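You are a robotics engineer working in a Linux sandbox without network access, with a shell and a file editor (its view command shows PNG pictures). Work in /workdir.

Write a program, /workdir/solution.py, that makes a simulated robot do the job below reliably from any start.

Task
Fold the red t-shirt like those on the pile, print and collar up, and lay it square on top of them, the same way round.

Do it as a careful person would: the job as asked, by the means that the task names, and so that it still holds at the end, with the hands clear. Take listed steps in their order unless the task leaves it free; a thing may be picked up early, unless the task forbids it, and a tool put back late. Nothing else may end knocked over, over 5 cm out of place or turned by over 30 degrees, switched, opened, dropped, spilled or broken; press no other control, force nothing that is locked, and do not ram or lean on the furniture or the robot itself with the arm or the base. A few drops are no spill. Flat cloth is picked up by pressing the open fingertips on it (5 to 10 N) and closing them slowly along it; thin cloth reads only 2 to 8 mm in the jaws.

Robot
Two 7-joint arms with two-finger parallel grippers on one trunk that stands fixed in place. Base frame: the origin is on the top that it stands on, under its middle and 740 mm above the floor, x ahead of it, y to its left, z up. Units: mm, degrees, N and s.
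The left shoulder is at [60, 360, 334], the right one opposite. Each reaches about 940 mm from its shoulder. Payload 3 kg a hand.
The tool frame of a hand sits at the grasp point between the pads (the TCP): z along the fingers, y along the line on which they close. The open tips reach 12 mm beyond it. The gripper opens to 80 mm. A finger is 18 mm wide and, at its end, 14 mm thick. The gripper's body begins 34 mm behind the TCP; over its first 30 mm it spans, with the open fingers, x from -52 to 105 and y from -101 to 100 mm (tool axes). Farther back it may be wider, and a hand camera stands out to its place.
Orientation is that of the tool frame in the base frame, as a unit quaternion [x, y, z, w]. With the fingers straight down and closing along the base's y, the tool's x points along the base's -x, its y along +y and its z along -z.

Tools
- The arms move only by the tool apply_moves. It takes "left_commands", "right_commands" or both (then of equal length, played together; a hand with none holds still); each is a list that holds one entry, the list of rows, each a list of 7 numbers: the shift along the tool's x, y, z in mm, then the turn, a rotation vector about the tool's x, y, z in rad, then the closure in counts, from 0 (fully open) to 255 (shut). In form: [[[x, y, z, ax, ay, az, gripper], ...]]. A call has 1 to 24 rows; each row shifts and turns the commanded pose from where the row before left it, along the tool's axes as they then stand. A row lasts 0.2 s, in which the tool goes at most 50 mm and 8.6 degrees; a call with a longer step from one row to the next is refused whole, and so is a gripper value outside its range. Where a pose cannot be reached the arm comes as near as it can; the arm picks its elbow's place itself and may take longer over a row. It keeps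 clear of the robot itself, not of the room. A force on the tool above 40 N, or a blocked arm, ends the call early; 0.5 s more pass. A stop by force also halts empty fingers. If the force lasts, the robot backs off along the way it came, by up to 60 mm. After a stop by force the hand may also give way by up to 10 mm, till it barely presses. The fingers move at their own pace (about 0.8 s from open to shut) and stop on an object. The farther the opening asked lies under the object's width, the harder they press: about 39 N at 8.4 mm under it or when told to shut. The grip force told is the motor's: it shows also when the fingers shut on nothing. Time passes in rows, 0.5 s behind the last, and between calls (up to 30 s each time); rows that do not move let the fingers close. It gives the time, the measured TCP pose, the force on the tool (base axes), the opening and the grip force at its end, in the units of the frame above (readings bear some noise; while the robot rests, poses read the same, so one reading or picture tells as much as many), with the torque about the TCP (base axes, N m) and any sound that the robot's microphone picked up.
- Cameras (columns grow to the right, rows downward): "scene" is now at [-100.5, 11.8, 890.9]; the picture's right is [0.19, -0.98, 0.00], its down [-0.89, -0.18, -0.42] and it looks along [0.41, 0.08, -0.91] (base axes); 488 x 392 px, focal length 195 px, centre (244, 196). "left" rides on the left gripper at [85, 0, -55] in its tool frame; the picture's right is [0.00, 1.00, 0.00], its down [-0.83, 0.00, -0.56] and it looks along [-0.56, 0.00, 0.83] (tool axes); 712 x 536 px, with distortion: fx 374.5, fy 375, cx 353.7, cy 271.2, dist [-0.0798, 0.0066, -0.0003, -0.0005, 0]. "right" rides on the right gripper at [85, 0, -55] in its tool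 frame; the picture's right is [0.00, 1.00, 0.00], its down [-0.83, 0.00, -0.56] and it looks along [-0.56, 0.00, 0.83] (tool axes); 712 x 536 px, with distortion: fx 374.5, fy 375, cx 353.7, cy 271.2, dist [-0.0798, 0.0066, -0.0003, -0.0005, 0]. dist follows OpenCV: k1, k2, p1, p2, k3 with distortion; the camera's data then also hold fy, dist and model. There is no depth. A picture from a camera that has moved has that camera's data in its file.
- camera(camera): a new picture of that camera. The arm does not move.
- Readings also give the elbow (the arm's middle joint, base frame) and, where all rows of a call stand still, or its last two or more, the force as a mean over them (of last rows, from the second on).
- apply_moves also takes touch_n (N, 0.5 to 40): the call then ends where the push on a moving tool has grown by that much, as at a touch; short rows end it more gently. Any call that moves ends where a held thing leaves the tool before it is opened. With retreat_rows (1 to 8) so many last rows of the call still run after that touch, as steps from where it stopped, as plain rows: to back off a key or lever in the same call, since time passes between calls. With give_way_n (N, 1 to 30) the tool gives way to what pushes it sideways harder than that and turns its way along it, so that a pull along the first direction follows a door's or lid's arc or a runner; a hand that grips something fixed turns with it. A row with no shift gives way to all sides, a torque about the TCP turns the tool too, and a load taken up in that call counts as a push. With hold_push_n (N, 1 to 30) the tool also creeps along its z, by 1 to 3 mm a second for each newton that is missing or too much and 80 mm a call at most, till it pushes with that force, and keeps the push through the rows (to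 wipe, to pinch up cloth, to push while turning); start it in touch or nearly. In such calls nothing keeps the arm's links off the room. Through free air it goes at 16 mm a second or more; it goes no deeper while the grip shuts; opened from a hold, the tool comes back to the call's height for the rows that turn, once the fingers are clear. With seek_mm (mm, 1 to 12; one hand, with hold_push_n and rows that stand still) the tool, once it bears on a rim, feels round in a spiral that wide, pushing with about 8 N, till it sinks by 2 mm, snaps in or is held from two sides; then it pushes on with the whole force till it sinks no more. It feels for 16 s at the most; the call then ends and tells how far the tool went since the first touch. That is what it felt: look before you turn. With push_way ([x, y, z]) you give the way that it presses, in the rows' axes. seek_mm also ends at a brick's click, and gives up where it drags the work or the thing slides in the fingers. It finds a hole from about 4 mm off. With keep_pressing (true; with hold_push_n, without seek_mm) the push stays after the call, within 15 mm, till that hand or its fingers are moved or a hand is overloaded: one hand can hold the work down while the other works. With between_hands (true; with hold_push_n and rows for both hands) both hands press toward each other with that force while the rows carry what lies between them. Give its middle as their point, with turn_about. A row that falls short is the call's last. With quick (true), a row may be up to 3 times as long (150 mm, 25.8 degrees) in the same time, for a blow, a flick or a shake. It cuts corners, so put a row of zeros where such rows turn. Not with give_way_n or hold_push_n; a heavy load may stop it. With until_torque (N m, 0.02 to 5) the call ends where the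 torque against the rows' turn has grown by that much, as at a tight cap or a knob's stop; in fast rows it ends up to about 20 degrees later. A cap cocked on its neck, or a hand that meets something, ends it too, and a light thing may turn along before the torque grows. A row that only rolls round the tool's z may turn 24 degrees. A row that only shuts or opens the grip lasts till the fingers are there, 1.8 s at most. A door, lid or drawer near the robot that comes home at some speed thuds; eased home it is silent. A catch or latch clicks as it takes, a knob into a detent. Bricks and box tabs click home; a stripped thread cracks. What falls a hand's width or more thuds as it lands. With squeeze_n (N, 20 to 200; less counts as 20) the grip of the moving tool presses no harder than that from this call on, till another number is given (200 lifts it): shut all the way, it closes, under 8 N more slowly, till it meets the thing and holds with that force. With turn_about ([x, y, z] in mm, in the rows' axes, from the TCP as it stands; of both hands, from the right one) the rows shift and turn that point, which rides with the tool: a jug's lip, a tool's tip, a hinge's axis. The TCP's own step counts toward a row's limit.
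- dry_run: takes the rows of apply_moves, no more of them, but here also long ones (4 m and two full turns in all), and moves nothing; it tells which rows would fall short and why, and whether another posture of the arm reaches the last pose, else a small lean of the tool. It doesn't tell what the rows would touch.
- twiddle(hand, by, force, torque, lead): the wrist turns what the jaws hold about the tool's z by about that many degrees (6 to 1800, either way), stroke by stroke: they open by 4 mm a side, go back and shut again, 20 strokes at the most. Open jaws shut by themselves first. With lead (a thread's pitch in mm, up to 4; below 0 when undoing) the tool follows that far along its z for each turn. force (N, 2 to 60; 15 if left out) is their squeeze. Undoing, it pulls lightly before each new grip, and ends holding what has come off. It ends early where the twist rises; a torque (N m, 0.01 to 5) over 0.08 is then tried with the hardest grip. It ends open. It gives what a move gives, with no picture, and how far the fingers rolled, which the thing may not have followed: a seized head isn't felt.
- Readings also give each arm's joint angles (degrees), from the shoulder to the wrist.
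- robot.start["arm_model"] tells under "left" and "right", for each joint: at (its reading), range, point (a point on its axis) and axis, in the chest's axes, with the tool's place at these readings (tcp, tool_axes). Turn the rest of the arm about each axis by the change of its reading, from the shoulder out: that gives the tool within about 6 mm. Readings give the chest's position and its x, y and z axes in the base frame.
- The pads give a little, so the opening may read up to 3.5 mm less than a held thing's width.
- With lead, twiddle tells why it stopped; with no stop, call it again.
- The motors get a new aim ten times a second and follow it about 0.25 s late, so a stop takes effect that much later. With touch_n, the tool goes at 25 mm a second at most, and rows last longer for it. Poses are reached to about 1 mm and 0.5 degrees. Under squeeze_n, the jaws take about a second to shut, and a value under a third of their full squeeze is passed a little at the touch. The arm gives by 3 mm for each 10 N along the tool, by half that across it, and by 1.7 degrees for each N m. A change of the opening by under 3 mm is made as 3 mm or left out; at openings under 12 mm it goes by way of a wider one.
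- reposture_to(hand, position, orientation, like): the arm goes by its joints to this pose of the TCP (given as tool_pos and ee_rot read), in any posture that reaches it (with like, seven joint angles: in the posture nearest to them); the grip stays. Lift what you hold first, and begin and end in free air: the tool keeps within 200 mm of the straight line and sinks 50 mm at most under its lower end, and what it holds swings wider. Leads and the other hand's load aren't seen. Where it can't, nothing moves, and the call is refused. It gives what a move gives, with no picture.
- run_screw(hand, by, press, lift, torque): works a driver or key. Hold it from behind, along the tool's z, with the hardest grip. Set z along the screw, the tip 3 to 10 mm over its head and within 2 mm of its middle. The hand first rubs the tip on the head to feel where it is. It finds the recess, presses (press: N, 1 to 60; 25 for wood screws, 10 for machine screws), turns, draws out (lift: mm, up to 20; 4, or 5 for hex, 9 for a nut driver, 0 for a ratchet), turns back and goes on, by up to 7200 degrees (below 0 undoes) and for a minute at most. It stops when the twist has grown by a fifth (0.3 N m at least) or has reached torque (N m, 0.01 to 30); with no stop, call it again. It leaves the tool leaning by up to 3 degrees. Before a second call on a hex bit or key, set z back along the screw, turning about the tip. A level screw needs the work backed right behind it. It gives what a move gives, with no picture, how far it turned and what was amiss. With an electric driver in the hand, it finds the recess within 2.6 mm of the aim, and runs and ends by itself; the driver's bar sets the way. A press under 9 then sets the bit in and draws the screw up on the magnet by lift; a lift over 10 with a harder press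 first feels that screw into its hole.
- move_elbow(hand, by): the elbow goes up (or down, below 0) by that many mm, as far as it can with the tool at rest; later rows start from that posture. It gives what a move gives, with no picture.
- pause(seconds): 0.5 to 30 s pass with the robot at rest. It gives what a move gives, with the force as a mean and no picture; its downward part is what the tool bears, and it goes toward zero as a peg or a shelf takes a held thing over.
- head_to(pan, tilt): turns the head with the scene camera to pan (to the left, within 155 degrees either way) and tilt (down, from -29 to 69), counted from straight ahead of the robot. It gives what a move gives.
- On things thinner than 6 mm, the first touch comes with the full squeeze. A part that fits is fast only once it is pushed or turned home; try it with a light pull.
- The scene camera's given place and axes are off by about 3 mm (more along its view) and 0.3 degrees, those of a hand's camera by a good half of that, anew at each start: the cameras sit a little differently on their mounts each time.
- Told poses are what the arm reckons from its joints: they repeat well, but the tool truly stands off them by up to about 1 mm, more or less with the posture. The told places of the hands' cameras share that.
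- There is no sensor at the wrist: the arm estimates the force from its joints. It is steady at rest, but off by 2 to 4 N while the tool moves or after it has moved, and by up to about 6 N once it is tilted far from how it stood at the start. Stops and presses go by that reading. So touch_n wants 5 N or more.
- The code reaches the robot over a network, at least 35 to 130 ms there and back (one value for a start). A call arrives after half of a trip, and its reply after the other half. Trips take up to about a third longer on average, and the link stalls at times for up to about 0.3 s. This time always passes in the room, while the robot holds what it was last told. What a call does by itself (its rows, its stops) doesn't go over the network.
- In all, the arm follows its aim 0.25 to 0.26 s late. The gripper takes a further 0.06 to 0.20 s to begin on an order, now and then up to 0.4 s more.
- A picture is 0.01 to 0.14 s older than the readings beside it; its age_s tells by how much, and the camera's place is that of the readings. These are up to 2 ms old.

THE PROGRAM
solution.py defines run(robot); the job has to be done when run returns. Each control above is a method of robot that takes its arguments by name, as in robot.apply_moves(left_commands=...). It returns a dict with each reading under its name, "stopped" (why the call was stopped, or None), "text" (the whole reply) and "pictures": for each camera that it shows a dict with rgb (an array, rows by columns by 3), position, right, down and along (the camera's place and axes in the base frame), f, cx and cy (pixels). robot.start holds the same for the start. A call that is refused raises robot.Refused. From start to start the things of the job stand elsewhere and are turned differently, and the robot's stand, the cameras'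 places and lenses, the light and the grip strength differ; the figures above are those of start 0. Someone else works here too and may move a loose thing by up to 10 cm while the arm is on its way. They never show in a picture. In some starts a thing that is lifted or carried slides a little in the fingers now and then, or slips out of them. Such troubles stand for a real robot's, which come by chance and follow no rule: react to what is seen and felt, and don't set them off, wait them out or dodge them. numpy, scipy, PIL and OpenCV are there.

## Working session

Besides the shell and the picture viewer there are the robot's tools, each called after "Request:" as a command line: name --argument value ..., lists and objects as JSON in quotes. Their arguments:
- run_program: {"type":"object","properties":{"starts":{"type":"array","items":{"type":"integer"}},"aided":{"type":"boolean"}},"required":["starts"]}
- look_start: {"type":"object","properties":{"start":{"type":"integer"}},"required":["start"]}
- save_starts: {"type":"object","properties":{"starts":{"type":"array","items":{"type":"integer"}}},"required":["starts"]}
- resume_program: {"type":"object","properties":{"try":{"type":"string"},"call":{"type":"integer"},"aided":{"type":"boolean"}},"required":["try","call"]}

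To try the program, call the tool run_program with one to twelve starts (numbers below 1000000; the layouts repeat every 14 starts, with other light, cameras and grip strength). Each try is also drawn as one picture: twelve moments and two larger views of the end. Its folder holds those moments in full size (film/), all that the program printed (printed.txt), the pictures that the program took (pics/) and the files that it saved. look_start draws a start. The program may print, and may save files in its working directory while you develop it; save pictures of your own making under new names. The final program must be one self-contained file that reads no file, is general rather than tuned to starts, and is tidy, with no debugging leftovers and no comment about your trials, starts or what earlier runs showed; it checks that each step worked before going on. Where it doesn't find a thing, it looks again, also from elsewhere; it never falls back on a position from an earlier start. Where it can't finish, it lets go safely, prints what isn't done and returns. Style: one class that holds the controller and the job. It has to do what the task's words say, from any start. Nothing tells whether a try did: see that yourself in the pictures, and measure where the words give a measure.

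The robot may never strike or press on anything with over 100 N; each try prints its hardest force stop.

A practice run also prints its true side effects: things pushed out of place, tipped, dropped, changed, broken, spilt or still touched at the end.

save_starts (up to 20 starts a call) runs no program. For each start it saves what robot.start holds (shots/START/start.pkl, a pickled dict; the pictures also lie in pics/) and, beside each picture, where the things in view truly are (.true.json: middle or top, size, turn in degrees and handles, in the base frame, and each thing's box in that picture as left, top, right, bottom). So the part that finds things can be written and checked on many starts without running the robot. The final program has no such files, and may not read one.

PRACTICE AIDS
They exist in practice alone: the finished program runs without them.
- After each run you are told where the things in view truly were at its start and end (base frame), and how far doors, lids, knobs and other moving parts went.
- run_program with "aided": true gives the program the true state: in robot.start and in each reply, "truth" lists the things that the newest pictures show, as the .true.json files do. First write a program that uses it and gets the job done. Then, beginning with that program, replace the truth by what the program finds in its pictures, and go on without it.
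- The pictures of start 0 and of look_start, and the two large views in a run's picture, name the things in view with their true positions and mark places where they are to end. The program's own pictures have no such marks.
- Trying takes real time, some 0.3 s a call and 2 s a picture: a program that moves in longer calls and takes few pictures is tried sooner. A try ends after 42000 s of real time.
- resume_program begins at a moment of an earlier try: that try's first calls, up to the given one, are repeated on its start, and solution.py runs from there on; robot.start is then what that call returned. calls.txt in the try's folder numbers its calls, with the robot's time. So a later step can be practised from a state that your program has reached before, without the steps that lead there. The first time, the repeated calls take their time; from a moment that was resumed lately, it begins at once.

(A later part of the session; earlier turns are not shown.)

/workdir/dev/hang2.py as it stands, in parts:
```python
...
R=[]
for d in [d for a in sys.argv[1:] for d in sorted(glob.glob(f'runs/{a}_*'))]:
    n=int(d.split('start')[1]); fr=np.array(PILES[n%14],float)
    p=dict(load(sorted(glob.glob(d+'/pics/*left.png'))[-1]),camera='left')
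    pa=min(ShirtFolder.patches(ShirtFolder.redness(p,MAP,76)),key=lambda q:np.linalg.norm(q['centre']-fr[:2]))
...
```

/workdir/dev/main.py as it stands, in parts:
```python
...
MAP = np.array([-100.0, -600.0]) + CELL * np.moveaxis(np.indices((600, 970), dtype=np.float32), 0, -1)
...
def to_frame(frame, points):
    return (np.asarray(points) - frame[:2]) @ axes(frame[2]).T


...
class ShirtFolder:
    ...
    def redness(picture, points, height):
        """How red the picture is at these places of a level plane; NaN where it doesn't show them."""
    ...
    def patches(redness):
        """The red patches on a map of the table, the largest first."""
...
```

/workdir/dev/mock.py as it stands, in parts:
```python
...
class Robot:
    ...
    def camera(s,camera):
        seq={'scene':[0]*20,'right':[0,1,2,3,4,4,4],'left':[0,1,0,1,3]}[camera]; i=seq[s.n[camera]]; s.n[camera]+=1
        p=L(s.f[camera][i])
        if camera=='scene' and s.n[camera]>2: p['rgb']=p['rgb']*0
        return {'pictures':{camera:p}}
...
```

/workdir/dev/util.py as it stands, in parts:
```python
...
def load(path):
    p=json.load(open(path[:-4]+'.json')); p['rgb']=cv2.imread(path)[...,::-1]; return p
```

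View /tmp/h.png

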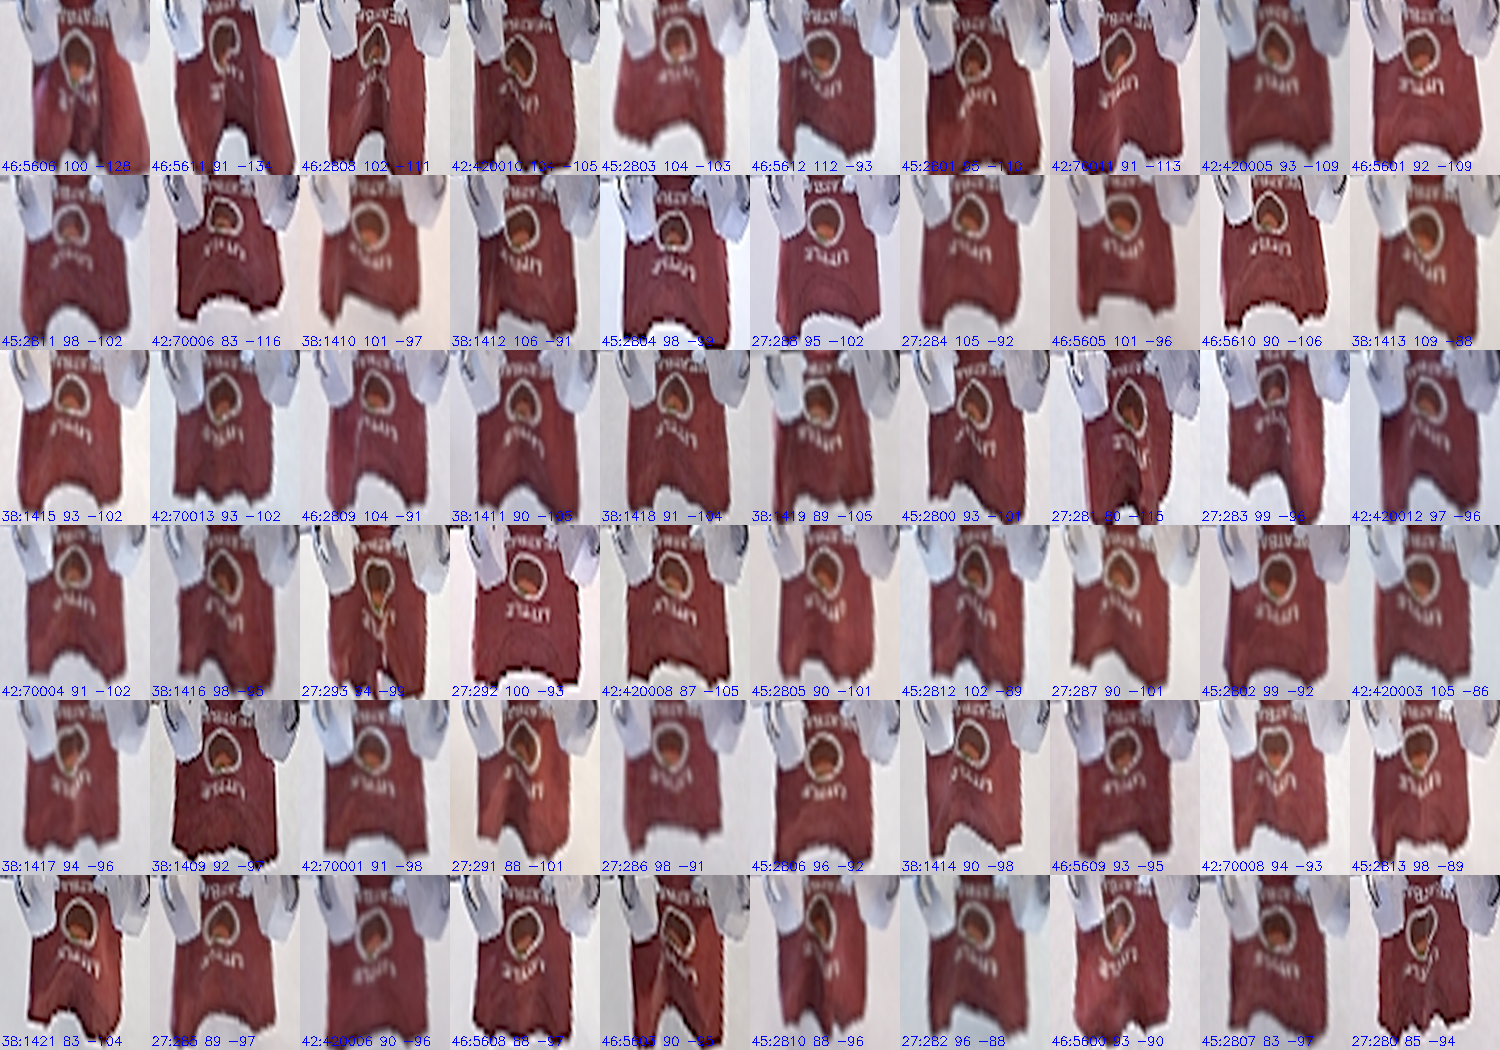

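```bash
cd /workdir && head -30 dev/y.py; echo ---; head -30 dev/fault.py; echo ---; cat dev/mock.py; echo ---; grep -h "NOTE variant" runs/02[0-6]*/printed.txt runs/036*/printed.txt | cut -c1-170; sed -n 44,66p runs/046_start5606/calls.txt | tr '\n' ';'; grep -h -E "lift_by_middle|pinch:" runs/026_start*/printed.txt | grep -o -E "^\[[0-9.]+|(lift_by_middle|pinch):[0-9]+|g[0-9.]+" | tr '\n' ' ' | sed 's/\[/\n/g' | awk '$1>95 && $3!~/g[3-8][0-9]/' | tr '\n' ';'
```

```text
def look(s,tag):
    t=s.robot.camera(camera='scene')['truth']; t=t['things'] if isinstance(t,dict) else t
    t=[x for x in t if x['name']=='red t-shirt']
    if not t:
        t=s.robot.camera(camera='left')['truth']; t=t['things'] if isinstance(t,dict) else t
        t=[x for x in t if x['name']=='red t-shirt']
    if not t: return print(tag,'unseen')
    t=t[0]; tips=[p+R.apply(TIPS*UP) for p,R in s.poses().values()]
    fr=s.pile if tag!='lift' else np.append(np.mean(tips,0)[:2],0)
    F=lambda P:str(np.round(np.hstack([to_frame(fr,np.array(P,float)[...,:2]),np.array(P,float)[...,2:]])).astype(int).tolist()).replace(' ','')
    print(tag,'tips',F(tips),'neck',F(t['neck']),'mid',F(t['centre']),'own',F(t['own_corners']),'y',np.round([f(to_frame(fr,np.array(t['corners'])[:,:2])[:,1]) for f in (max,min)]))
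def begin(robot,pile):
    s=ShirtFolder(robot); s.gap={h:0 for h in HANDS}; s.pile=np.array(pile,float); s.pile_size=np.array([222,183.5]); s.pile_top=55; s.shirt=np.zeros(3)
    return s
def lay(self,up=0,wait=0):
    def hands_at(frame, along, height, roll):
        return {hand: self.within_reach(hand, frame, along, self.pile_top + height, roll) for hand in HANDS}
    look(self,'lift')
    end = frame_at(self.pile, [self.pile_size[0] / 2 + LAY_END[0], LAY_END[1]]) + [0, 0, LAY_TURN]
    hanging = self.pile_size[0] - 27
    first = frame_at(end, [-hanging, 0])
    here = np.append((self.pose("left")[0] + self.pose("right")[0])[:2] / 2, self.shirt[2])
    beside = np.array([max(first[0], 330), first[1] - 90, first[2]])
    self.travel(*[hands_at(here + part * (beside - here), 0, hanging + 50+up, 55 * min(1, 1.5 * part)) for part in np.linspace(0, 1, 7)[1:]],
                *[hands_at(frame, 0, hanging + 45+up, 60) for frame in np.linspace(beside, first, 4)[1:]], step=28)
    look(self,'over')
    if wait: self.robot.pause(seconds=wait); look(self,'wait')
    slant = np.linspace([-hanging, hanging + 10, 60], [-25, 38, 45], 7)
    self.travel(*[hands_at(end, *stop) for stop in slant[:1]], step=15); look(self,'down')
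---

_travel=ShirtFolder.travel
_count={}
def travel(s,*stops,**o):
    who=_sys._getframe(1).f_code.co_name
    _count[who]=_count.get(who,0)+1
    if (who,_count[who])==FAULT[:2]:
        way=s.plan(stops,o.get('step',45),o.get('least_rows',1))
        if FAULT[2]<1: _travel(s,*way[:max(1,int(len(way)*FAULT[2]))],step=50)
        else: _travel(s,*stops,**o)
        if FAULT[3]:
            h=FAULT[3]; _travel(s,s.poses([h]),gap=40); _travel(s,s.shifted(s.poses([h]),15*UP),least_rows=3); _travel(s,s.poses([h]),gap=0)
        s.picture('scene')
        raise RuntimeError('injected')
    _travel(s,*stops,**o)
ShirtFolder.travel=travel
def _falsify(frame,patch,d,turn):
    patch['mask']=np.roll(patch['mask'],np.round(np.array(d)/CELL).astype(int),(0,1)); patch['centre']=patch['centre']+d
    return frame+[*d,turn]
_mp=ShirtFolder.measure_pile
def measure_pile(s):
    _mp(s); _count['pile']=_count.get('pile',0)+1
    if FAULT[:2]==('pile',_count['pile']): s.pile=_falsify(s.pile,s.pile_patch,*FAULT[2:])
ShirtFolder.measure_pile=measure_pile
_ls=ShirtFolder.locate_shirt
def locate_shirt(s):
    _ls(s); _count['shirt']=_count.get('shirt',0)+1
    if FAULT[:2]==('shirt',_count['shirt']): s.shirt=_falsify(s.shirt,s.shirt_patch,*FAULT[2:])
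ShirtFolder.locate_shirt=locate_shirt
---
import sys,glob,pickle,runpy,os,time; sys.path.insert(0,'/workdir/dev')
from util import load
import numpy as np
from scipy.spatial.transform import Rotation as R
D='/workdir/runs/020_start143/pics/'
def L(f):
    p=load(f)
    for k in('position','right','down','along'): p[k]=np.array(p[k])
    return p
class Robot:
    class Refused(Exception): pass
    def __init__(s):
        s.start=pickle.load(open('/workdir/shots/3/start.pkl','rb')); s.st=dict(s.start,stopped=None,text=''); s.n={'left':0,'right':0,'scene':0}
        s.f={c:[f for f in sorted(glob.glob(D+f'*{c}.png')) if '000_' not in f] for c in s.n}
    def camera(s,camera):
        seq={'scene':[0]*20,'right':[0,1,2,3,4,4,4],'left':[0,1,0,1,3]}[camera]; i=seq[s.n[camera]]; s.n[camera]+=1
        p=L(s.f[camera][i])
        if camera=='scene' and s.n[camera]>2: p['rgb']=p['rgb']*0
        return {'pictures':{camera:p}}
    def reposture_to(s,**k): return dict(s.st)
    def apply_moves(s,left_commands=None,right_commands=None,**o):
        for h,c in(('left',left_commands),('right',right_commands)):
            if c is None: continue
            assert 1<=len(c[0])<=24
            p=np.array(s.st[h+'_tool_pos']); q=R.from_quat(s.st[h+'_ee_rot'])
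            for r in c[0]:
                assert np.linalg.norm(r[:3])<=50 and np.degrees(np.linalg.norm(r[3:6]))<=8.6,r
                p=p+q.apply(r[:3]); q=q*R.from_rotvec(r[3:6])
            s.st[h+'_tool_pos']=p.tolist(); s.st[h+'_ee_rot']=q.as_quat().tolist(); s.st[h+'_finger_gap']=round(max(4,80*(1-r[6]/255)))
        s.st['time']+=1
        return dict(s.st)
os.chdir('/tmp'); runpy.run_path('/workdir/solution.py')['run'](Robot())
---
  NOTE variant 0 {'across': 44, 'splay': 18, 'tilt': 18}
  NOTE variant 1 {'across': 39, 'splay': 20, 'tilt': 20}
  NOTE variant 2 {'across': 44, 'splay': 18, 'tilt': 27}
  NOTE variant 3 {'across': 39, 'splay': 20, 'tilt': 28}
  NOTE variant 4 {'across': 44, 'splay': 18, 'tilt': 18}
  NOTE variant 5 {'across': 39, 'splay': 20, 'tilt': 20}
  NOTE variant 6 {'across': 44, 'splay': 18, 'tilt': 27}
  NOTE variant 7 {'across': 39, 'splay': 20, 'tilt': 28}
  NOTE variant 8 {'across': 44, 'splay': 18, 'tilt': 18}
  NOTE variant 12 {'across': 39, 'splay': 20, 'tilt': 20}
  NOTE variant 13 {'across': 39, 'splay': 20, 'tilt': 28}
  NOTE variant 0 {'GRIP_SPLAY': 24, 'CARRY_SPLAY': 30}
  NOTE variant 0 {'GRIP_SPLAY': 24, 'CARRY_SPLAY': 30}
  NOTE variant 1 {'GRIP_SPLAY': 22, 'CARRY_SPLAY': 29, 'GRIP_ACROSS': 37}
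  NOTE variant 1 {'GRIP_SPLAY': 22, 'CARRY_SPLAY': 29, 'GRIP_ACROSS': 37}
  NOTE variant 2 {'GRIP_SPLAY': 24, 'CARRY_SPLAY': 33}
  NOTE variant 2 {'GRIP_SPLAY': 24, 'CARRY_SPLAY': 33}
  NOTE variant 3 {'GRIP_SPLAY': 24, 'CARRY_SPLAY': 30}
  NOTE variant 3 {'GRIP_SPLAY': 24, 'CARRY_SPLAY': 30}
  NOTE variant 4 {'GRIP_SPLAY': 22, 'CARRY_SPLAY': 29, 'GRIP_ACROSS': 37}
  NOTE variant 4 {'GRIP_SPLAY': 22, 'CARRY_SPLAY': 29, 'GRIP_ACROSS': 37}
  NOTE variant 5 {'GRIP_SPLAY': 24, 'CARRY_SPLAY': 33}
  NOTE variant 5 {'GRIP_SPLAY': 24, 'CARRY_SPLAY': 33}
  NOTE variant 7 {'GRIP_SPLAY': 22, 'CARRY_SPLAY': 29, 'GRIP_ACROSS': 37}
  NOTE variant 7 {'GRIP_SPLAY': 22, 'CARRY_SPLAY': 29, 'GRIP_ACROSS': 37}
  NOTE variant 8 {'GRIP_SPLAY': 24, 'CARRY_SPLAY': 30}
  NOTE variant 8 {'GRIP_SPLAY': 24, 'CARRY_SPLAY': 30}
  NOTE variant 9 {'GRIP_SPLAY': 24, 'CARRY_SPLAY': 33}
  NOTE variant 9 {'GRIP_SPLAY': 24, 'CARRY_SPLAY': 33}
  NOTE variant 10 {'GRIP_SPLAY': 24, 'CARRY_SPLAY': 33}
  NOTE variant 10 {'GRIP_SPLAY': 24, 'CARRY_SPLAY': 33}
  NOTE variant 11 {'GRIP_SPLAY': 24, 'CARRY_SPLAY': 30}
  NOTE variant 11 {'GRIP_SPLAY': 24, 'CARRY_SPLAY': 30}
  NOTE variant 13 {'GRIP_SPLAY': 22, 'CARRY_SPLAY': 29, 'GRIP_ACROSS': 37}
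  NOTE variant 13 {'GRIP_SPLAY': 22, 'CARRY_SPLAY': 29, 'GRIP_ACROSS': 37}
  NOTE variant 0 {'GRIP_SPLAY': 22, 'CARRY_SPLAY': 29, 'GRIP_ACROSS': 37}
  NOTE variant 0 {'GRIP_SPLAY': 22, 'CARRY_SPLAY': 29, 'GRIP_ACROSS': 37}
  NOTE variant 1 {'GRIP_SPLAY': 23, 'CARRY_SPLAY': 29, 'GRIP_ACROSS': 33}
  NOTE variant 1 {'GRIP_SPLAY': 23, 'CARRY_SPLAY': 29, 'GRIP_ACROSS': 33}
  NOTE variant 2 {'GRIP_SPLAY': 21, 'CARRY_SPLAY': 30, 'GRIP_ACROSS': 39}
  NOTE variant 2 {'GRIP_SPLAY': 21, 'CARRY_SPLAY': 30, 'GRIP_ACROSS': 39}
  NOTE variant 3 {'GRIP_SPLAY': 22, 'CARRY_SPLAY': 29, 'GRIP_ACROSS': 37}
  NOTE variant 3 {'GRIP_SPLAY': 22, 'CARRY_SPLAY': 29, 'GRIP_ACROSS': 37}
  NOTE variant 4 {'GRIP_SPLAY': 23, 'CARRY_SPLAY': 29, 'GRIP_ACROSS': 33}
  NOTE variant 4 {'GRIP_SPLAY': 23, 'CARRY_SPLAY': 29, 'GRIP_ACROSS': 33}
  NOTE variant 5 {'GRIP_SPLAY': 21, 'CARRY_SPLAY': 30, 'GRIP_ACROSS': 39}
  NOTE variant 5 {'GRIP_SPLAY': 21, 'CARRY_SPLAY': 30, 'GRIP_ACROSS': 39}
  NOTE variant 6 {'GRIP_SPLAY': 23, 'CARRY_SPLAY': 29, 'GRIP_ACROSS': 33}
  NOTE variant 6 {'GRIP_SPLAY': 23, 'CARRY_SPLAY': 29, 'GRIP_ACROSS': 33}
  NOTE variant 8 {'GRIP_SPLAY': 21, 'CARRY_SPLAY': 30, 'GRIP_ACROSS': 39}
  NOTE variant 8 {'GRIP_SPLAY': 21, 'CARRY_SPLAY': 30, 'GRIP_ACROSS': 39}
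  NOTE variant 9 {'GRIP_SPLAY': 21, 'CARRY_SPLAY': 30, 'GRIP_ACROSS': 39}
  NOTE variant 9 {'GRIP_SPLAY': 21, 'CARRY_SPLAY': 30, 'GRIP_ACROSS': 39}
  NOTE variant 10 {'GRIP_SPLAY': 23, 'CARRY_SPLAY': 29, 'GRIP_ACROSS': 33}
  NOTE variant 10 {'GRIP_SPLAY': 23, 'CARRY_SPLAY': 29, 'GRIP_ACROSS': 33}
  NOTE variant 11 {'GRIP_SPLAY': 22, 'CARRY_SPLAY': 29, 'GRIP_ACROSS': 37}
  NOTE variant 11 {'GRIP_SPLAY': 22, 'CARRY_SPLAY': 29, 'GRIP_ACROSS': 37}
  NOTE variant 12 {'GRIP_SPLAY': 22, 'CARRY_SPLAY': 29, 'GRIP_ACROSS': 37}
  NOTE variant 12 {'GRIP_SPLAY': 22, 'CARRY_SPLAY': 29, 'GRIP_ACROSS': 37}
  NOTE variant 184 {'GRIP_ACROSS': 29, 'GRIP_SPLAY': 24, 'CARRY_SPLAY': 24, 'SIDE_MARGIN': {-1: (0, 0), 1: (-5, -6)}, 'LAY_TURN': 0.5, 'LAY_END': (-12, 2)}
  NOTE variant 186 {'GRIP_ACROSS': 30, 'GRIP_SPLAY': 24, 'CARRY_SPLAY': 27, 'SIDE_MARGIN': {-1: (-2, 0), 1: (-7, -6)}, 'LAY_TURN': 0.5, 'LAY_END': (-12, 2)}
  NOTE variant 191 {'GRIP_ACROSS': 30, 'GRIP_SPLAY': 24, 'CARRY_SPLAY': 27, 'SIDE_MARGIN': {-1: (-2, 0), 1: (-7, -6)}, 'LAY_TURN': 0.5, 'LAY_END': (-12, 2)}
  NOTE variant 193 {'GRIP_ACROSS': 30, 'GRIP_SPLAY': 24, 'CARRY_SPLAY': 27, 'SIDE_MARGIN': {-1: (-2, 0), 1: (-7, -6)}, 'LAY_TURN': 0.5, 'LAY_END': (-12, 2)}
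  NOTE variant 194 {'GRIP_ACROSS': 32, 'GRIP_SPLAY': 23, 'CARRY_SPLAY': 26, 'SIDE_MARGIN': {-1: (-4, 0), 1: (-9, -6)}, 'LAY_TURN': 0.5, 'LAY_END': (-12, 2)}
  NOTE variant 195 {'GRIP_ACROSS': 30, 'GRIP_SPLAY': 24, 'CARRY_SPLAY': 27, 'SIDE_MARGIN': {-1: (-2, 0), 1: (-7, -6)}, 'LAY_TURN': 0.5, 'LAY_END': (-12, 2)}
  NOTE variant 200 {'GRIP_ACROSS': 32, 'GRIP_SPLAY': 23, 'CARRY_SPLAY': 26, 'SIDE_MARGIN': {-1: (-4, 0), 1: (-9, -6)}, 'LAY_TURN': 0.5, 'LAY_END': (-12, 2)}
  NOTE variant 207 {'GRIP_ACROSS': 32, 'GRIP_SPLAY': 23, 'CARRY_SPLAY': 26, 'SIDE_MARGIN': {-1: (-4, 0), 1: (-9, -6)}, 'LAY_TURN': 0.5, 'LAY_END': (-12, 2)}
  NOTE variant 209 {'GRIP_ACROSS': 32, 'GRIP_SPLAY': 23, 'CARRY_SPLAY': 26, 'SIDE_MARGIN': {-1: (-4, 0), 1: (-9, -6)}, 'LAY_TURN': 0.5, 'LAY_END': (-12, 2)}
  NOTE variant 214 {'GRIP_ACROSS': 29, 'GRIP_SPLAY': 24, 'CARRY_SPLAY': 24, 'SIDE_MARGIN': {-1: (0, 0), 1: (-5, -6)}, 'LAY_TURN': 0.5, 'LAY_END': (-12, 2)}
  NOTE variant 221 {'GRIP_ACROSS': 29, 'GRIP_SPLAY': 24, 'CARRY_SPLAY': 24, 'SIDE_MARGIN': {-1: (0, 0), 1: (-5, -6)}, 'LAY_TURN': 0.5, 'LAY_END': (-12, 2)}
  NOTE variant 223 {'GRIP_ACROSS': 29, 'GRIP_SPLAY': 24, 'CARRY_SPLAY': 24, 'SIDE_MARGIN': {-1: (0, 0), 1: (-5, -6)}, 'LAY_TURN': 0.5, 'LAY_END': (-12, 2)}
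  NOTE variant 0 {'FAULT': ('pinch', 1, 1, None)}
  NOTE variant 1 {'FAULT': ('fold_side', 1, 0.4, 'right')}
  NOTE variant 10 {'FAULT': ('lay_on_pile', 1, 0.7, 'right')}
  NOTE variant 11 {'FAULT': ('pat_fold', 6, 1, None)}
  NOTE variant 12 {'FAULT': ('fold_side', 2, 0.5, 'right')}
  NOTE variant 2 {'FAULT': ('fold_side', 1, 0.4, 'left')}
  NOTE variant 3 {'FAULT': ('fold_side', 1, 1, 'left')}
  NOTE variant 4 {'FAULT': ('fold_side', 3, 0.4, 'left')}
  NOTE variant 5 {'FAULT': ('fold_side', 3, 1, 'right')}
  NOTE variant 6 {'FAULT': ('pinch', 3, 1, None)}
  NOTE variant 8 {'FAULT': ('lift_by_middle', 2, 0.3, 'right')}
  NOTE variant 9 {'FAULT': ('lift_by_middle', 2, 1, 'left')}
44 71.3 s apply_moves;45 74.2 s apply_moves;46 77.5 s apply_moves;47 78.7 s apply_moves;48 80.0 s apply_moves;49 82.3 s apply_moves;50 83.8 s reposture_to;51 85.2 s reposture_to;52 85.2 s camera;53 90.9 s apply_moves;54 92.4 s apply_moves;55 92.5 s camera;56 94.0 s apply_moves;57 94.0 s camera;58 98.8 s apply_moves;59 102.1 s apply_moves;60 102.2 s camera;61 104.5 s apply_moves;62 105.4 s apply_moves;63 108.4 s apply_moves;64 111.9 s apply_moves;65 112.0 s camera;66 118.3 s apply_moves;118.4 pinch:209 g7.8 g6.7 ;121.8 lift_by_middle:575 g7.7 g6.5 ;113.6 pinch:209 g7.0 g7.7 ;117.1 lift_by_middle:575 g6.9 g7.3 ;105.2 pinch:209 g7.8 g7.0 ;108.5 lift_by_middle:575 g7.8 g6.9 ;106.2 pinch:209 g6.5 g6.5 ;109.8 lift_by_middle:575 g6.5 g6.5 ;106.8 pinch:209 g7.0 g7.7 ;110.2 lift_by_middle:575 g7.0 g7.7 ;107.2 pinch:209 g6.4 g6.7 ;110.5 lift_by_middle:575 g6.3 g6.4 ;111.0 pinch:209 g7.0 g7.3 ;114.3 lift_by_middle:575 g6.9 g6.9 ;100.5 pinch:209 g6.8 g6.5 ;103.8 lift_by_middle:575 g6.5 g6.5 ;109.1 pinch:209 g4.4 g6.0 ;112.5 lift_by_middle:575 g4.4 g6.0 ;111.9 pinch:209 g6.3 g6.2 ;115.2 lift_by_middle:575 g6.2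 g6.0 ;118.5 pinch:209 g6.5 g6.8 ;121.9 lift_by_middle:575 g6.5 g6.5 ;105.8 pinch:209 g7.2 g6.6 ;109.2 lift_by_middle:575 g7.2 g6.4 ;
```

```bash
cd /workdir && cat > solution.py <<'E'
def run(robot):
    s=robot.start
    print({k:s[k] for k in s if 'gap' in k or 'tool_pos' in k or 'grip' in k})
    for c in ('scene','left','right'):
        r=robot.camera(camera=c)
    t=r['truth']; t=t['things'] if isinstance(t,dict) else t
    print([x for x in t if x['name']=='red t-shirt'])
E
```

```text
(no output)
```

Request:
resume_program --try "046_start5606" --call 64 --aided true

```text
start 5606: the program ran to its end; ended at 112 s after 3 calls; force stops 0; side effects: kids tee is still touched; picture: runs/047_start5606/film.png
truly, at the start (base frame, mm): red t-shirt middle [314.0, 23.0, 2.0], its own corners (two of the hem, then the upper outer ends) [[549.0, -139.0, 2.0], [542.0, 194.0, 2.0], [194.0, 273.0, 3.0], [205.0, -232.0, 3.0]], the middle of its top edge [111.0, 19.0, 2.0], 100% lying open; folded red t-shirt middle [371.0, 461.0, 52.0], turned 87.0 degrees; folded red t-shirt middle [367.0, 469.0, 31.0], turned 88.0 degrees; folded red t-shirt middle [362.0, 465.0, 10.0], turned 86.0 degrees
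truly, at the end (base frame, mm): red t-shirt middle [390.0, -110.0, 149.0], its own corners (two of the hem, then the upper outer ends) [[429.0, -169.0, 36.0], [411.0, -100.0, 66.0], [375.0, -113.0, 91.0], [378.0, -147.0, 48.0]], the middle of its top edge [356.0, -94.0, 37.0], 14% lying open
{'left_tool_pos': [393.7, -52.1, 257.7], 'left_finger_gap': 3.0, 'left_grip_force': 44.9, 'right_tool_pos': [392.4, -133.1, 258.0], 'right_finger_gap': 3.3, 'right_grip_force': 45.0}
[{'name': 'red t-shirt', 'centre': [390.0, -110.0, 149.0], 'corners': [[481.0, -144.0, 70.0], [401.0, -7.0, 246.0], [345.0, -19.0, 55.0], [347.0, -206.0, 65.0]], 'top_z': 264.0, 'own_corners': [[428.0, -168.0, 36.0], [411.0, -100.0, 66.0], [374.0, -113.0, 91.0], [377.0, -147.0, 48.0]], 'lies_open': 0.14, 'neck': [355.0, -94.0, 37.0]}]
```

```bash
cd /workdir && cat > solution.py <<'E'
def run(robot):
    s=robot.start
    print({k:s[k] for k in s if 'gap' in k or 'tool_pos' in k or 'grip' in k or 'ft_force' in k})
    print(' '*2600)
E
for d in 046_start5606 046_start5611 046_start2808 045_start2801 046_start5601 046_start5612 042_start70011 042_start70006 042_start420010 027_start281; do echo $d $(grep camera runs/$d/calls.txt | tail -3 | tr '\n' ' '); done
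cat > dev/gaps.py <<'E'
import sys,glob,re; sys.path.insert(0,'dev')
from util import *
from main import *
PILES=[(288.5,529,-14),(304,461,-13),(403,420,24),(315,447,8),(292,472,32),(324,521,-8),(371,461,-3),(376,391,-26),(337,457,-8),(364,357,9),(327,459,-29),(438,259,-3),(367,382,33),(383,417,-3)]
for d in [d for a in sys.argv[1:] for d in sorted(glob.glob(f'runs/{a}_*'))]:
    n=int(d.split('start')[1]); fr=np.array(PILES[n%14],float)
    L=open(d+'/printed.txt').read().splitlines()
    P=[l for l in L if ' pinch:' in l and all(float(g)<15 for g in re.findall(r' g([\d.]+)',l))]
    try:
        p=dict(load(sorted(glob.glob(d+'/pics/*left.png'))[-1]),camera='left')
        pa=min(ShirtFolder.patches(ShirtFolder.redness(p,MAP,76)),key=lambda q:np.linalg.norm(q['centre']-fr[:2]))
        a,c=to_frame(fr,pa['outline']).T
    except Exception: continue
    print(d[5:].replace('start',''),*['/'.join(re.findall(r' g([\d.]+)',l)) for l in P],'F',*re.findall(r' F\[.*?,.*?,(.*?)\]',P[-1]),f'-> {c.max():.0f} {c.min():.0f}')
E
python3 dev/gaps.py 024 026 037
```

```text
046_start5606 60 102.2 s camera 65 112.0 s camera 83 145.2 s camera
046_start5611 57 96.4 s camera 62 106.0 s camera 79 135.9 s camera
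046_start2808 60 107.3 s camera 65 126.0 s camera 83 160.4 s camera
045_start2801 60 103.2 s camera 65 112.5 s camera 83 147.0 s camera
046_start5601 60 100.1 s camera 65 113.9 s camera 83 148.6 s camera
046_start5612 57 101.9 s camera 62 112.0 s camera 79 143.3 s camera
042_start70011 57 101.8 s camera 62 112.9 s camera 79 143.2 s camera
042_start70006 60 100.8 s camera 65 110.1 s camera 83 142.4 s camera
042_start420010 60 101.5 s camera 65 110.7 s camera 83 144.3 s camera
027_start281 60 103.3 s camera 65 112.6 s camera 83 147.3 s camera
024_168 4.2/3.4 3.4/3.0 6.6/7.0 F 8 7 -> 91 -99
024_169 4.0/3.7 3.4/4.3 6.2/6.5 F 8 7 -> 92 -101
024_170 3.3/3.6 3.9/3.3 6.3/6.6 F 7 8 -> 92 -99
024_171 4.1/3.7 3.8/3.5 6.2/7.2 F 6 7 -> 91 -104
024_172 4.2/3.1 3.3/3.5 6.4/6.8 F 7 8 -> 88 -97
024_173 4.3/3.4 4.0/3.7 7.1/7.4 F 7 8 -> 83 -100
024_174 3.8/3.8 4.2/4.6 8.7/7.2 F 8 8 -> 83 -101
024_176 4.0/4.0 4.0/3.6 4.3/7.2 F 6 7 -> 94 -104
024_177 4.3/4.6 4.2/4.2 6.9/7.2 F 7 7 -> 91 -104
024_178 4.2/3.1 3.6/3.4 6.0/7.3 F 6 8 -> 92 -104
024_179 3.9/3.1 3.6/3.4 6.5/6.5 F 9 9 -> 107 -105
024_180 3.5/4.0 3.7/3.4 6.5/7.0 F 8 6 -> 94 -106
026_184 4.1/3.6 4.0/3.5 7.8/6.7 F 7 8 -> 106 -103
026_186 4.2/4.2 3.5/4.4 7.0/7.7 F 8 8 -> 99 -103
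026_191 4.2/6.4 3.3/4.1 7.8/7.0 F 11 7 -> 100 -88
026_193 4.3/4.7 3.2/3.2 6.5/6.5 F 7 9 -> 99 -93
026_194 3.8/4.2 3.1/4.2 7.0/7.7 F 5 7 -> 102 -86
026_195 3.9/3.8 3.6/3.4 6.4/6.7 F 7 7 -> 88 -102
026_200 3.9/3.3 3.3/3.4 7.0/7.3 F 7 7 -> 103 -102
026_207 3.9/3.9 3.4/3.9 6.8/6.5 F 8 8 -> 86 -94
026_209 3.4/4.4 3.2/2.4 4.4/6.0 F 8 9 -> 105 -88
026_214 3.6/3.4 3.1/3.0 6.3/6.2 F 8 8 -> 108 -86
026_221 3.8/3.8 3.8/3.4 6.5/6.8 F 8 8 -> 84 -112
026_223 4.2/4.2 3.8/4.2 7.2/6.6 F 5 7 -> 92 -98
037_0 3.5/3.5 3.5/4.6 3.2/3.5 6.4/6.4 F 9 6 -> 91 -102
037_1 3.6/4.0 3.6/3.6 3.2/3.6 6.8/6.4 F 8 7 -> 84 -104
037_2 4.0/4.4 3.6/3.4 6.8/8.0 F 8 8 -> 112 -78
037_3 4.2/4.6 3.4/3.6 6.7/7.4 F 7 7 -> 102 -92
037_5 4.0/3.6 4.0/3.0 7.8/6.7 F 8 7 -> 99 -94
037_6 3.7/3.3 3.7/3.3 4.4/6.6 5.7/6.2 F 10 10 -> 102 -97
037_7 4.2/4.2 3.8/3.8 6.8/6.1 F 7 7 -> 96 -102
037_8 4.3/4.7 3.1/3.1 6.6/7.0 F 7 10 -> 96 -95
037_9 4.0/4.0 3.6/2.6 5.9/6.6 F 8 7 -> 92 -103
```

Request:
resume_program --try "046_start5606" --call 63

```text
start 5606: the program ran to its end; ended at 108 s after 0 calls; force stops 0; side effects: kids tee is still touched; picture: runs/048_start5606/film.png
truly, at the start (base frame, mm): red t-shirt middle [314.0, 23.0, 2.0], its own corners (two of the hem, then the upper outer ends) [[549.0, -139.0, 2.0], [542.0, 194.0, 2.0], [194.0, 273.0, 3.0], [205.0, -232.0, 3.0]], the middle of its top edge [111.0, 19.0, 2.0], 100% lying open; folded red t-shirt middle [371.0, 461.0, 52.0], turned 87.0 degrees; folded red t-shirt middle [367.0, 469.0, 31.0], turned 88.0 degrees; folded red t-shirt middle [362.0, 465.0, 10.0], turned 86.0 degrees
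truly, at the end (base frame, mm): red t-shirt middle [331.0, -104.0, 9.0], its own corners (two of the hem, then the upper outer ends) [[546.0, -120.0, 2.0], [528.0, -87.0, 2.0], [231.0, -102.0, 15.0], [239.0, -121.0, 9.0]], the middle of its top edge [152.0, -91.0, 2.0], 44% lying open
```

Request:
resume_program --try "046_start5611" --call 60

```text
start 5611: the program ran to its end; ended at 102 s after 0 calls; force stops 0; side effects: kids tee is still touched; picture: runs/049_start5611/film.png
truly, at the start (base frame, mm): red t-shirt middle [322.0, -65.0, 2.0], its own corners (two of the hem, then the upper outer ends) [[576.0, -194.0, 2.0], [525.0, 135.0, 2.0], [170.0, 167.0, 3.0], [248.0, -332.0, 3.0]], the middle of its top edge [122.0, -96.0, 2.0], 100% lying open; folded red t-shirt middle [438.0, 259.0, 52.0], turned 87.0 degrees; folded red t-shirt middle [435.0, 268.0, 31.0], turned 88.0 degrees; folded red t-shirt middle [430.0, 264.0, 10.0], turned 86.0 degrees
truly, at the end (base frame, mm): red t-shirt middle [331.0, -95.0, 9.0], its own corners (two of the hem, then the upper outer ends) [[548.0, -121.0, 2.0], [526.0, -85.0, 2.0], [230.0, -120.0, 5.0], [247.0, -56.0, 14.0]], the middle of its top edge [155.0, -78.0, 2.0], 44% lying open; folded red t-shirt middle [430.0, 264.0, 10.0], turned 86.0 degrees; folded red t-shirt middle [438.0, 259.0, 52.0], turned 87.0 degrees; folded red t-shirt middle [435.0, 268.0, 31.0], turned 88.0 degrees
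```

Request:
resume_program --try "046_start2808" --call 63

```text
start 2808: the program ran to its end; ended at 123 s after 0 calls; force stops 0; side effects: kids tee is still touched; picture: runs/050_start2808/film.png
truly, at the start (base frame, mm): red t-shirt middle [289.0, -25.0, 2.0], its own corners (two of the hem, then the upper outer ends) [[523.0, -188.0, 2.0], [518.0, 145.0, 2.0], [170.0, 225.0, 3.0], [178.0, -279.0, 3.0]], the middle of its top edge [86.0, -28.0, 2.0], 100% lying open; folded red t-shirt middle [337.0, 457.0, 52.0], turned 82.0 degrees; folded red t-shirt middle [335.0, 469.0, 31.0], turned 83.0 degrees; folded red t-shirt middle [329.0, 466.0, 10.0], turned 80.0 degrees
truly, at the end (base frame, mm): red t-shirt middle [340.0, -92.0, 7.0], its own corners (two of the hem, then the upper outer ends) [[549.0, -111.0, 2.0], [549.0, -77.0, 2.0], [242.0, -150.0, 5.0], [239.0, -98.0, 12.0]], the middle of its top edge [158.0, -90.0, 2.0], 47% lying open
```

Request:
resume_program --try "045_start2801" --call 63

```text
start 2801: the program ran to its end; ended at 109 s after 0 calls; force stops 0; side effects: kids tee is still touched; picture: runs/051_start2801/film.png
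truly, at the start (base frame, mm): red t-shirt middle [312.0, -3.0, 2.0], its own corners (two of the hem, then the upper outer ends) [[565.0, -135.0, 2.0], [518.0, 194.0, 2.0], [163.0, 231.0, 2.0], [234.0, -269.0, 3.0]], the middle of its top edge [111.0, -31.0, 2.0], 100% lying open
truly, at the end (base frame, mm): red t-shirt middle [337.0, -92.0, 8.0], its own corners (two of the hem, then the upper outer ends) [[540.0, -110.0, 2.0], [544.0, -76.0, 2.0], [244.0, -149.0, 6.0], [240.0, -90.0, 12.0]], the middle of its top edge [156.0, -87.0, 2.0], 46% lying open
```

Request:
resume_program --try "042_start70011" --call 60

```text
start 70011: the program ran to its end; ended at 109 s after 0 calls; force stops 0; side effects: kids tee is still touched; picture: runs/052_start70011/film.png
truly, at the start (base frame, mm): red t-shirt middle [322.0, -65.0, 2.0], its own corners (two of the hem, then the upper outer ends) [[576.0, -194.0, 2.0], [525.0, 135.0, 2.0], [170.0, 167.0, 3.0], [248.0, -332.0, 3.0]], the middle of its top edge [122.0, -96.0, 2.0], 100% lying open; folded red t-shirt middle [438.0, 259.0, 52.0], turned 87.0 degrees; folded red t-shirt middle [435.0, 268.0, 31.0], turned 88.0 degrees; folded red t-shirt middle [430.0, 264.0, 10.0], turned 86.0 degrees
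truly, at the end (base frame, mm): red t-shirt middle [337.0, -89.0, 8.0], its own corners (two of the hem, then the upper outer ends) [[539.0, -107.0, 2.0], [542.0, -55.0, 2.0], [242.0, -144.0, 5.0], [238.0, -92.0, 13.0]], the middle of its top edge [157.0, -83.0, 2.0], 47% lying open; folded red t-shirt middle [430.0, 264.0, 10.0], turned 86.0 degrees; folded red t-shirt middle [438.0, 259.0, 52.0], turned 87.0 degrees; folded red t-shirt middle [435.0, 268.0, 31.0], turned 88.0 degrees
```

```bash
cd /workdir && for d in runs/04[89]_* runs/05[0-2]_*; do echo $d; head -1 $d/printed.txt; done; sed -n 57,66p runs/046_start2808/calls.txt | tr '\n' ';'; echo; grep -h -B4 -A1 -E "pinch:[0-9]+ " runs/037_start3/printed.txt | tail -6 | sed -E 's/ j\[[^]]*\] ex[-0-9]+//g' | cut -c1-200;  grep -h -E "pinch:|press_on|Setback" runs/037_start6/printed.txt | tail -9 | sed -E 's/ j\[[^]]*\] ex[-0-9]+//g' | cut -c1-200
```

```text
runs/048_start5606
{'left_tool_pos': [354.4, -55.3, 16.9], 'left_ft_force': [-2.5, 5.8, 18.9], 'left_finger_gap': 3.0, 'left_grip_force': 45.0, 'right_tool_pos': [354.7, -132.8, 21.1], 'right_ft_force': [3.0, -1.6, 7.2], 'right_finger_gap': 3.3, 'right_grip_force': 45.2}
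runs/049_start5611
{'left_tool_pos': [350.1, -48.5, 16.8], 'left_ft_force': [-0.2, 0.3, 4.0], 'left_finger_gap': 3.4, 'left_grip_force': 23.1, 'right_tool_pos': [348.1, -127.5, 22.5], 'right_ft_force': [0.3, -1.5, 7.9], 'right_finger_gap': 3.6, 'right_grip_force': 23.1}
runs/050_start2808
{'left_tool_pos': [359.2, -50.9, 20.0], 'left_ft_force': [-0.3, -1.3, 8.3], 'left_finger_gap': 6.7, 'left_grip_force': 20.3, 'right_tool_pos': [358.2, -129.3, 19.1], 'right_ft_force': [0.1, 1.9, 8.4], 'right_finger_gap': 8.6, 'right_grip_force': 7.7}
runs/051_start2801
{'left_tool_pos': [356.3, -51.0, 19.7], 'left_ft_force': [2.1, 2.3, 7.0], 'left_finger_gap': 6.0, 'left_grip_force': 26.7, 'right_tool_pos': [356.7, -129.3, 19.1], 'right_ft_force': [0.5, 0.8, 6.8], 'right_finger_gap': 6.4, 'right_grip_force': 26.7}
runs/052_start70011
{'left_tool_pos': [357.1, -46.5, 19.3], 'left_ft_force': [-1.6, 1.3, 7.5], 'left_finger_gap': 7.2, 'left_grip_force': 18.6, 'right_tool_pos': [358.0, -123.8, 18.2], 'right_ft_force': [-0.1, 0.9, 8.4], 'right_finger_gap': 6.1, 'right_grip_force': 16.5}
57 97.5 s camera;58 103.1 s apply_moves;59 107.2 s apply_moves;60 107.3 s camera;61 109.6 s apply_moves;62 110.7 s apply_moves;63 122.5 s apply_moves;64 125.9 s apply_moves;65 126.0 s camera;66 131.6 s apply_moves;
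   truth scene {'name': 'red t-shirt','centre': [337,-87,8],'corners': [[562,-180,10],[564,-4,12],[126,-25,5],[146,-166,12]],'top_z': 25,'own_corners': [[566,-112,2],[565,-60,2],[223,-138,5],[226,-24,
  NOTE astray=[153.   0.   0.   0.]
[103.7 359s] press_on:197 n8 l: [357,-51,19] F[-1,-1,2] g48.1 | r: [354,-130,19] F[1,-2,4] g48.3 | 
[104.7 371s] press_on:198 n2 l: [357,-52,19] F[-2,0,7] g48.1 | r: [354,-130,19] F[0,-2,5] g48.3 | 
[107.7 420s] pinch:211 n5 l: [357,-52,19] F[-2,-1,7] g6.7 | r: [355,-130,19] F[2,-3,7] g7.4 | 
[111.1 468s] lift_by_middle:591 n14 l: [396,-52,259] F[0,-4,0] g6.3 | r: [395,-133,258] F[1,0,-2] g6.8 | 
[73.8 273s] pinch:211 n5 l: [160,-30,15] F[-1,0,6] g3.7 | r: [539,-26,14] F[1,0,8] g3.3 | 
[108.4 411s] press_on:197 n8 l: [354,-47,19] F[-4,0,5] g47.7 | r: [354,-126,19] F[-1,-1,3] g48.4 | 
[109.4 426s] press_on:198 n2 l: [354,-47,19] F[-3,0,5] g47.7 | r: [354,-126,19] F[-1,0,6] g48.4 | 
[112.6 478s] pinch:211 n5 l: [354,-47,19] F[-1,-3,8] g4.4 | r: [354,-125,19] F[2,0,6] g6.6 | 
[114.4 507s] pinch:215 n5 l: [354,-47,19] F[0,0,7] g57.9 | r: [353,-126,19] F[-1,-2,5] g57.9 | 
Setback: injected.
[145.7 584s] press_on:197 n8 l: [350,-46,19] F[-2,-2,2] g48.4 | r: [350,-126,19] F[0,-1,3] g47.5 | 
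[146.8 599s] press_on:198 n2 l: [350,-47,18] F[-2,0,8] g48.4 | r: [350,-126,19] F[-1,-1,6] g47.5 | 
[153.4 690s] pinch:211 n5 l: [350,-48,18] F[-3,-2,10] g5.7 | r: [351,-125,18] F[-1,-1,10] g6.2 | 
```

```bash
cd /workdir && cat > solution.py <<'E'
def run(robot):
    s=robot.start
    print(s['text'])
    for c in ('scene','left','right'): robot.camera(camera=c)
    print(' '*2600)
E
```

```text
(no output)
```

Request:
resume_program --try "046_start5606" --call 63

```text
start 5606: the program ran to its end; ended at 109 s after 3 calls; force stops 0; side effects: kids tee is still touched; picture: runs/053_start5606/film.png
truly, at the start (base frame, mm): red t-shirt middle [314.0, 23.0, 2.0], its own corners (two of the hem, then the upper outer ends) [[549.0, -139.0, 2.0], [542.0, 194.0, 2.0], [194.0, 273.0, 3.0], [205.0, -232.0, 3.0]], the middle of its top edge [111.0, 19.0, 2.0], 100% lying open; folded red t-shirt middle [371.0, 461.0, 52.0], turned 87.0 degrees; folded red t-shirt middle [367.0, 469.0, 31.0], turned 88.0 degrees; folded red t-shirt middle [362.0, 465.0, 10.0], turned 86.0 degrees
truly, at the end (base frame, mm): red t-shirt middle [331.0, -103.0, 9.0], its own corners (two of the hem, then the upper outer ends) [[546.0, -120.0, 2.0], [528.0, -87.0, 2.0], [231.0, -102.0, 15.0], [239.0, -121.0, 9.0]], the middle of its top edge [152.0, -91.0, 2.0], 44% lying open
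```

Request:
resume_program --try "046_start5606" --call 62

```text
start 5606: the program ran to its end; ended at 106 s after 3 calls; force stops 0; side effects: kids tee is still touched; picture: runs/054_start5606/film.png
truly, at the start (base frame, mm): red t-shirt middle [314.0, 23.0, 2.0], its own corners (two of the hem, then the upper outer ends) [[549.0, -139.0, 2.0], [542.0, 194.0, 2.0], [194.0, 273.0, 3.0], [205.0, -232.0, 3.0]], the middle of its top edge [111.0, 19.0, 2.0], 100% lying open; folded red t-shirt middle [371.0, 461.0, 52.0], turned 87.0 degrees; folded red t-shirt middle [367.0, 469.0, 31.0], turned 88.0 degrees; folded red t-shirt middle [362.0, 465.0, 10.0], turned 86.0 degrees
truly, at the end (base frame, mm): red t-shirt middle [330.0, -104.0, 9.0], its own corners (two of the hem, then the upper outer ends) [[561.0, -116.0, 2.0], [547.0, -88.0, 2.0], [221.0, -103.0, 16.0], [228.0, -122.0, 8.0]], the middle of its top edge [138.0, -96.0, 2.0], 50% lying open
```

Request:
resume_program --try "046_start5606" --call 61

```text
start 5606: the program ran to its end; ended at 105 s after 3 calls; force stops 0; side effects: kids tee is still touched; picture: runs/055_start5606/film.png
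truly, at the start (base frame, mm): red t-shirt middle [314.0, 23.0, 2.0], its own corners (two of the hem, then the upper outer ends) [[549.0, -139.0, 2.0], [542.0, 194.0, 2.0], [194.0, 273.0, 3.0], [205.0, -232.0, 3.0]], the middle of its top edge [111.0, 19.0, 2.0], 100% lying open; folded red t-shirt middle [371.0, 461.0, 52.0], turned 87.0 degrees; folded red t-shirt middle [367.0, 469.0, 31.0], turned 88.0 degrees; folded red t-shirt middle [362.0, 465.0, 10.0], turned 86.0 degrees
truly, at the end (base frame, mm): red t-shirt middle [330.0, -104.0, 9.0], its own corners (two of the hem, then the upper outer ends) [[561.0, -116.0, 2.0], [547.0, -88.0, 2.0], [221.0, -103.0, 16.0], [228.0, -122.0, 8.0]], the middle of its top edge [137.0, -97.0, 2.0], 50% lying open
```

```bash
cd /workdir && for d in runs/05[3-5]_*; do echo $d; grep -v -E '^\s*$|chest|head pan' $d/printed.txt | cut -c1-400; done
```

```text
runs/053_start5606
time: 108.4
left_tool_pos: [354.4, -55.3, 16.9]
left_ee_rot: [0.694, 0.69, -0.142, 0.145]
left_ft_force: [-2.5, 5.8, 18.9]
left_mean force: [-1.75, 1.51, 6.93]
left_ft_torque: [-0.01, -0.15, 0.01]
left_finger_gap: 3.0
left_grip_force: 45.0
left_joint angles: [17.6, 39.2, 39.7, 137.2, 47.8, -11.0, -92.3]
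left_elbow: [281.1, 235.0, 538.9]
right_tool_pos: [354.7, -132.8, 21.1]
right_ee_rot: [-0.691, 0.695, 0.141, 0.143]
right_ft_force: [3.0, -1.6, 7.2]
right_mean force: [3.3, -1.81, 7.15]
right_ft_torque: [0.2, 0.25, -0.02]
right_finger_gap: 3.3
right_grip_force: 45.2
right_joint angles: [37.9, 19.5, 2.5, 149.8, 105.8, 17.2, -153.7]
right_elbow: [202.1, -245.1, 603.9]
left joints allow a turn about the tool's z of: [230.0, 0.0]
right joints allow a turn about the tool's z of: [240.0, -50.0]
the left forearm leant on something, up to 9 N
runs/054_start5606
time: 105.4
left_tool_pos: [354.3, -53.9, 17.1]
left_ee_rot: [0.694, 0.692, -0.142, 0.143]
left_ft_force: [-1.4, 1.1, 6.9]
left_mean force: [-1.76, 2.34, 4.34]
left_ft_torque: [-0.14, -0.24, -0.06]
left_finger_gap: 48.1
left_grip_force: 0.0
left_joint angles: [17.8, 38.8, 39.5, 137.3, 48.1, -10.6, -92.2]
left_elbow: [280.1, 234.0, 539.9]
right_tool_pos: [354.2, -132.0, 21.0]
right_ee_rot: [-0.691, 0.695, 0.138, 0.143]
right_ft_force: [-1.1, -0.1, 8.9]
right_mean force: [-1.98, -0.2, 7.72]
right_ft_torque: [0.1, -0.01, 0.04]
right_finger_gap: 47.7
right_grip_force: 0.0
right_joint angles: [38.3, 19.6, 2.6, 149.6, 106.7, 16.8, -154.4]
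right_elbow: [202.1, -243.1, 603.9]
left joints allow a turn about the tool's z of: [230.0, 0.0]
right joints allow a turn about the tool's z of: [230.0, -50.0]
the left forearm leant on something, up to 8 N
runs/055_start5606
time: 104.5
left_tool_pos: [353.8, -53.2, 18.6]
left_ee_rot: [0.694, 0.691, -0.143, 0.143]
left_ft_force: [-1.2, 1.8, -1.3]
left_ft_torque: [-0.11, -0.38, -0.03]
left_finger_gap: 48.1
left_grip_force: 0.0
left_joint angles: [17.5, 38.6, 39.7, 137.6, 48.2, -10.4, -92.4]
left_elbow: [279.0, 236.1, 542.0]
right_tool_pos: [354.1, -131.8, 21.3]
right_ee_rot: [-0.691, 0.695, 0.138, 0.142]
right_ft_force: [-2.5, -0.7, 6.2]
right_ft_torque: [0.06, -0.08, -0.02]
right_finger_gap: 47.7
right_grip_force: 0.0
right_joint angles: [38.2, 19.5, 2.6, 149.7, 106.2, 16.7, -153.9]
right_elbow: [202.1, -244.0, 603.9]
left joints allow a turn about the tool's z of: [230.0, 0.0]
right joints allow a turn about the tool's z of: [260.0, -50.0]
```

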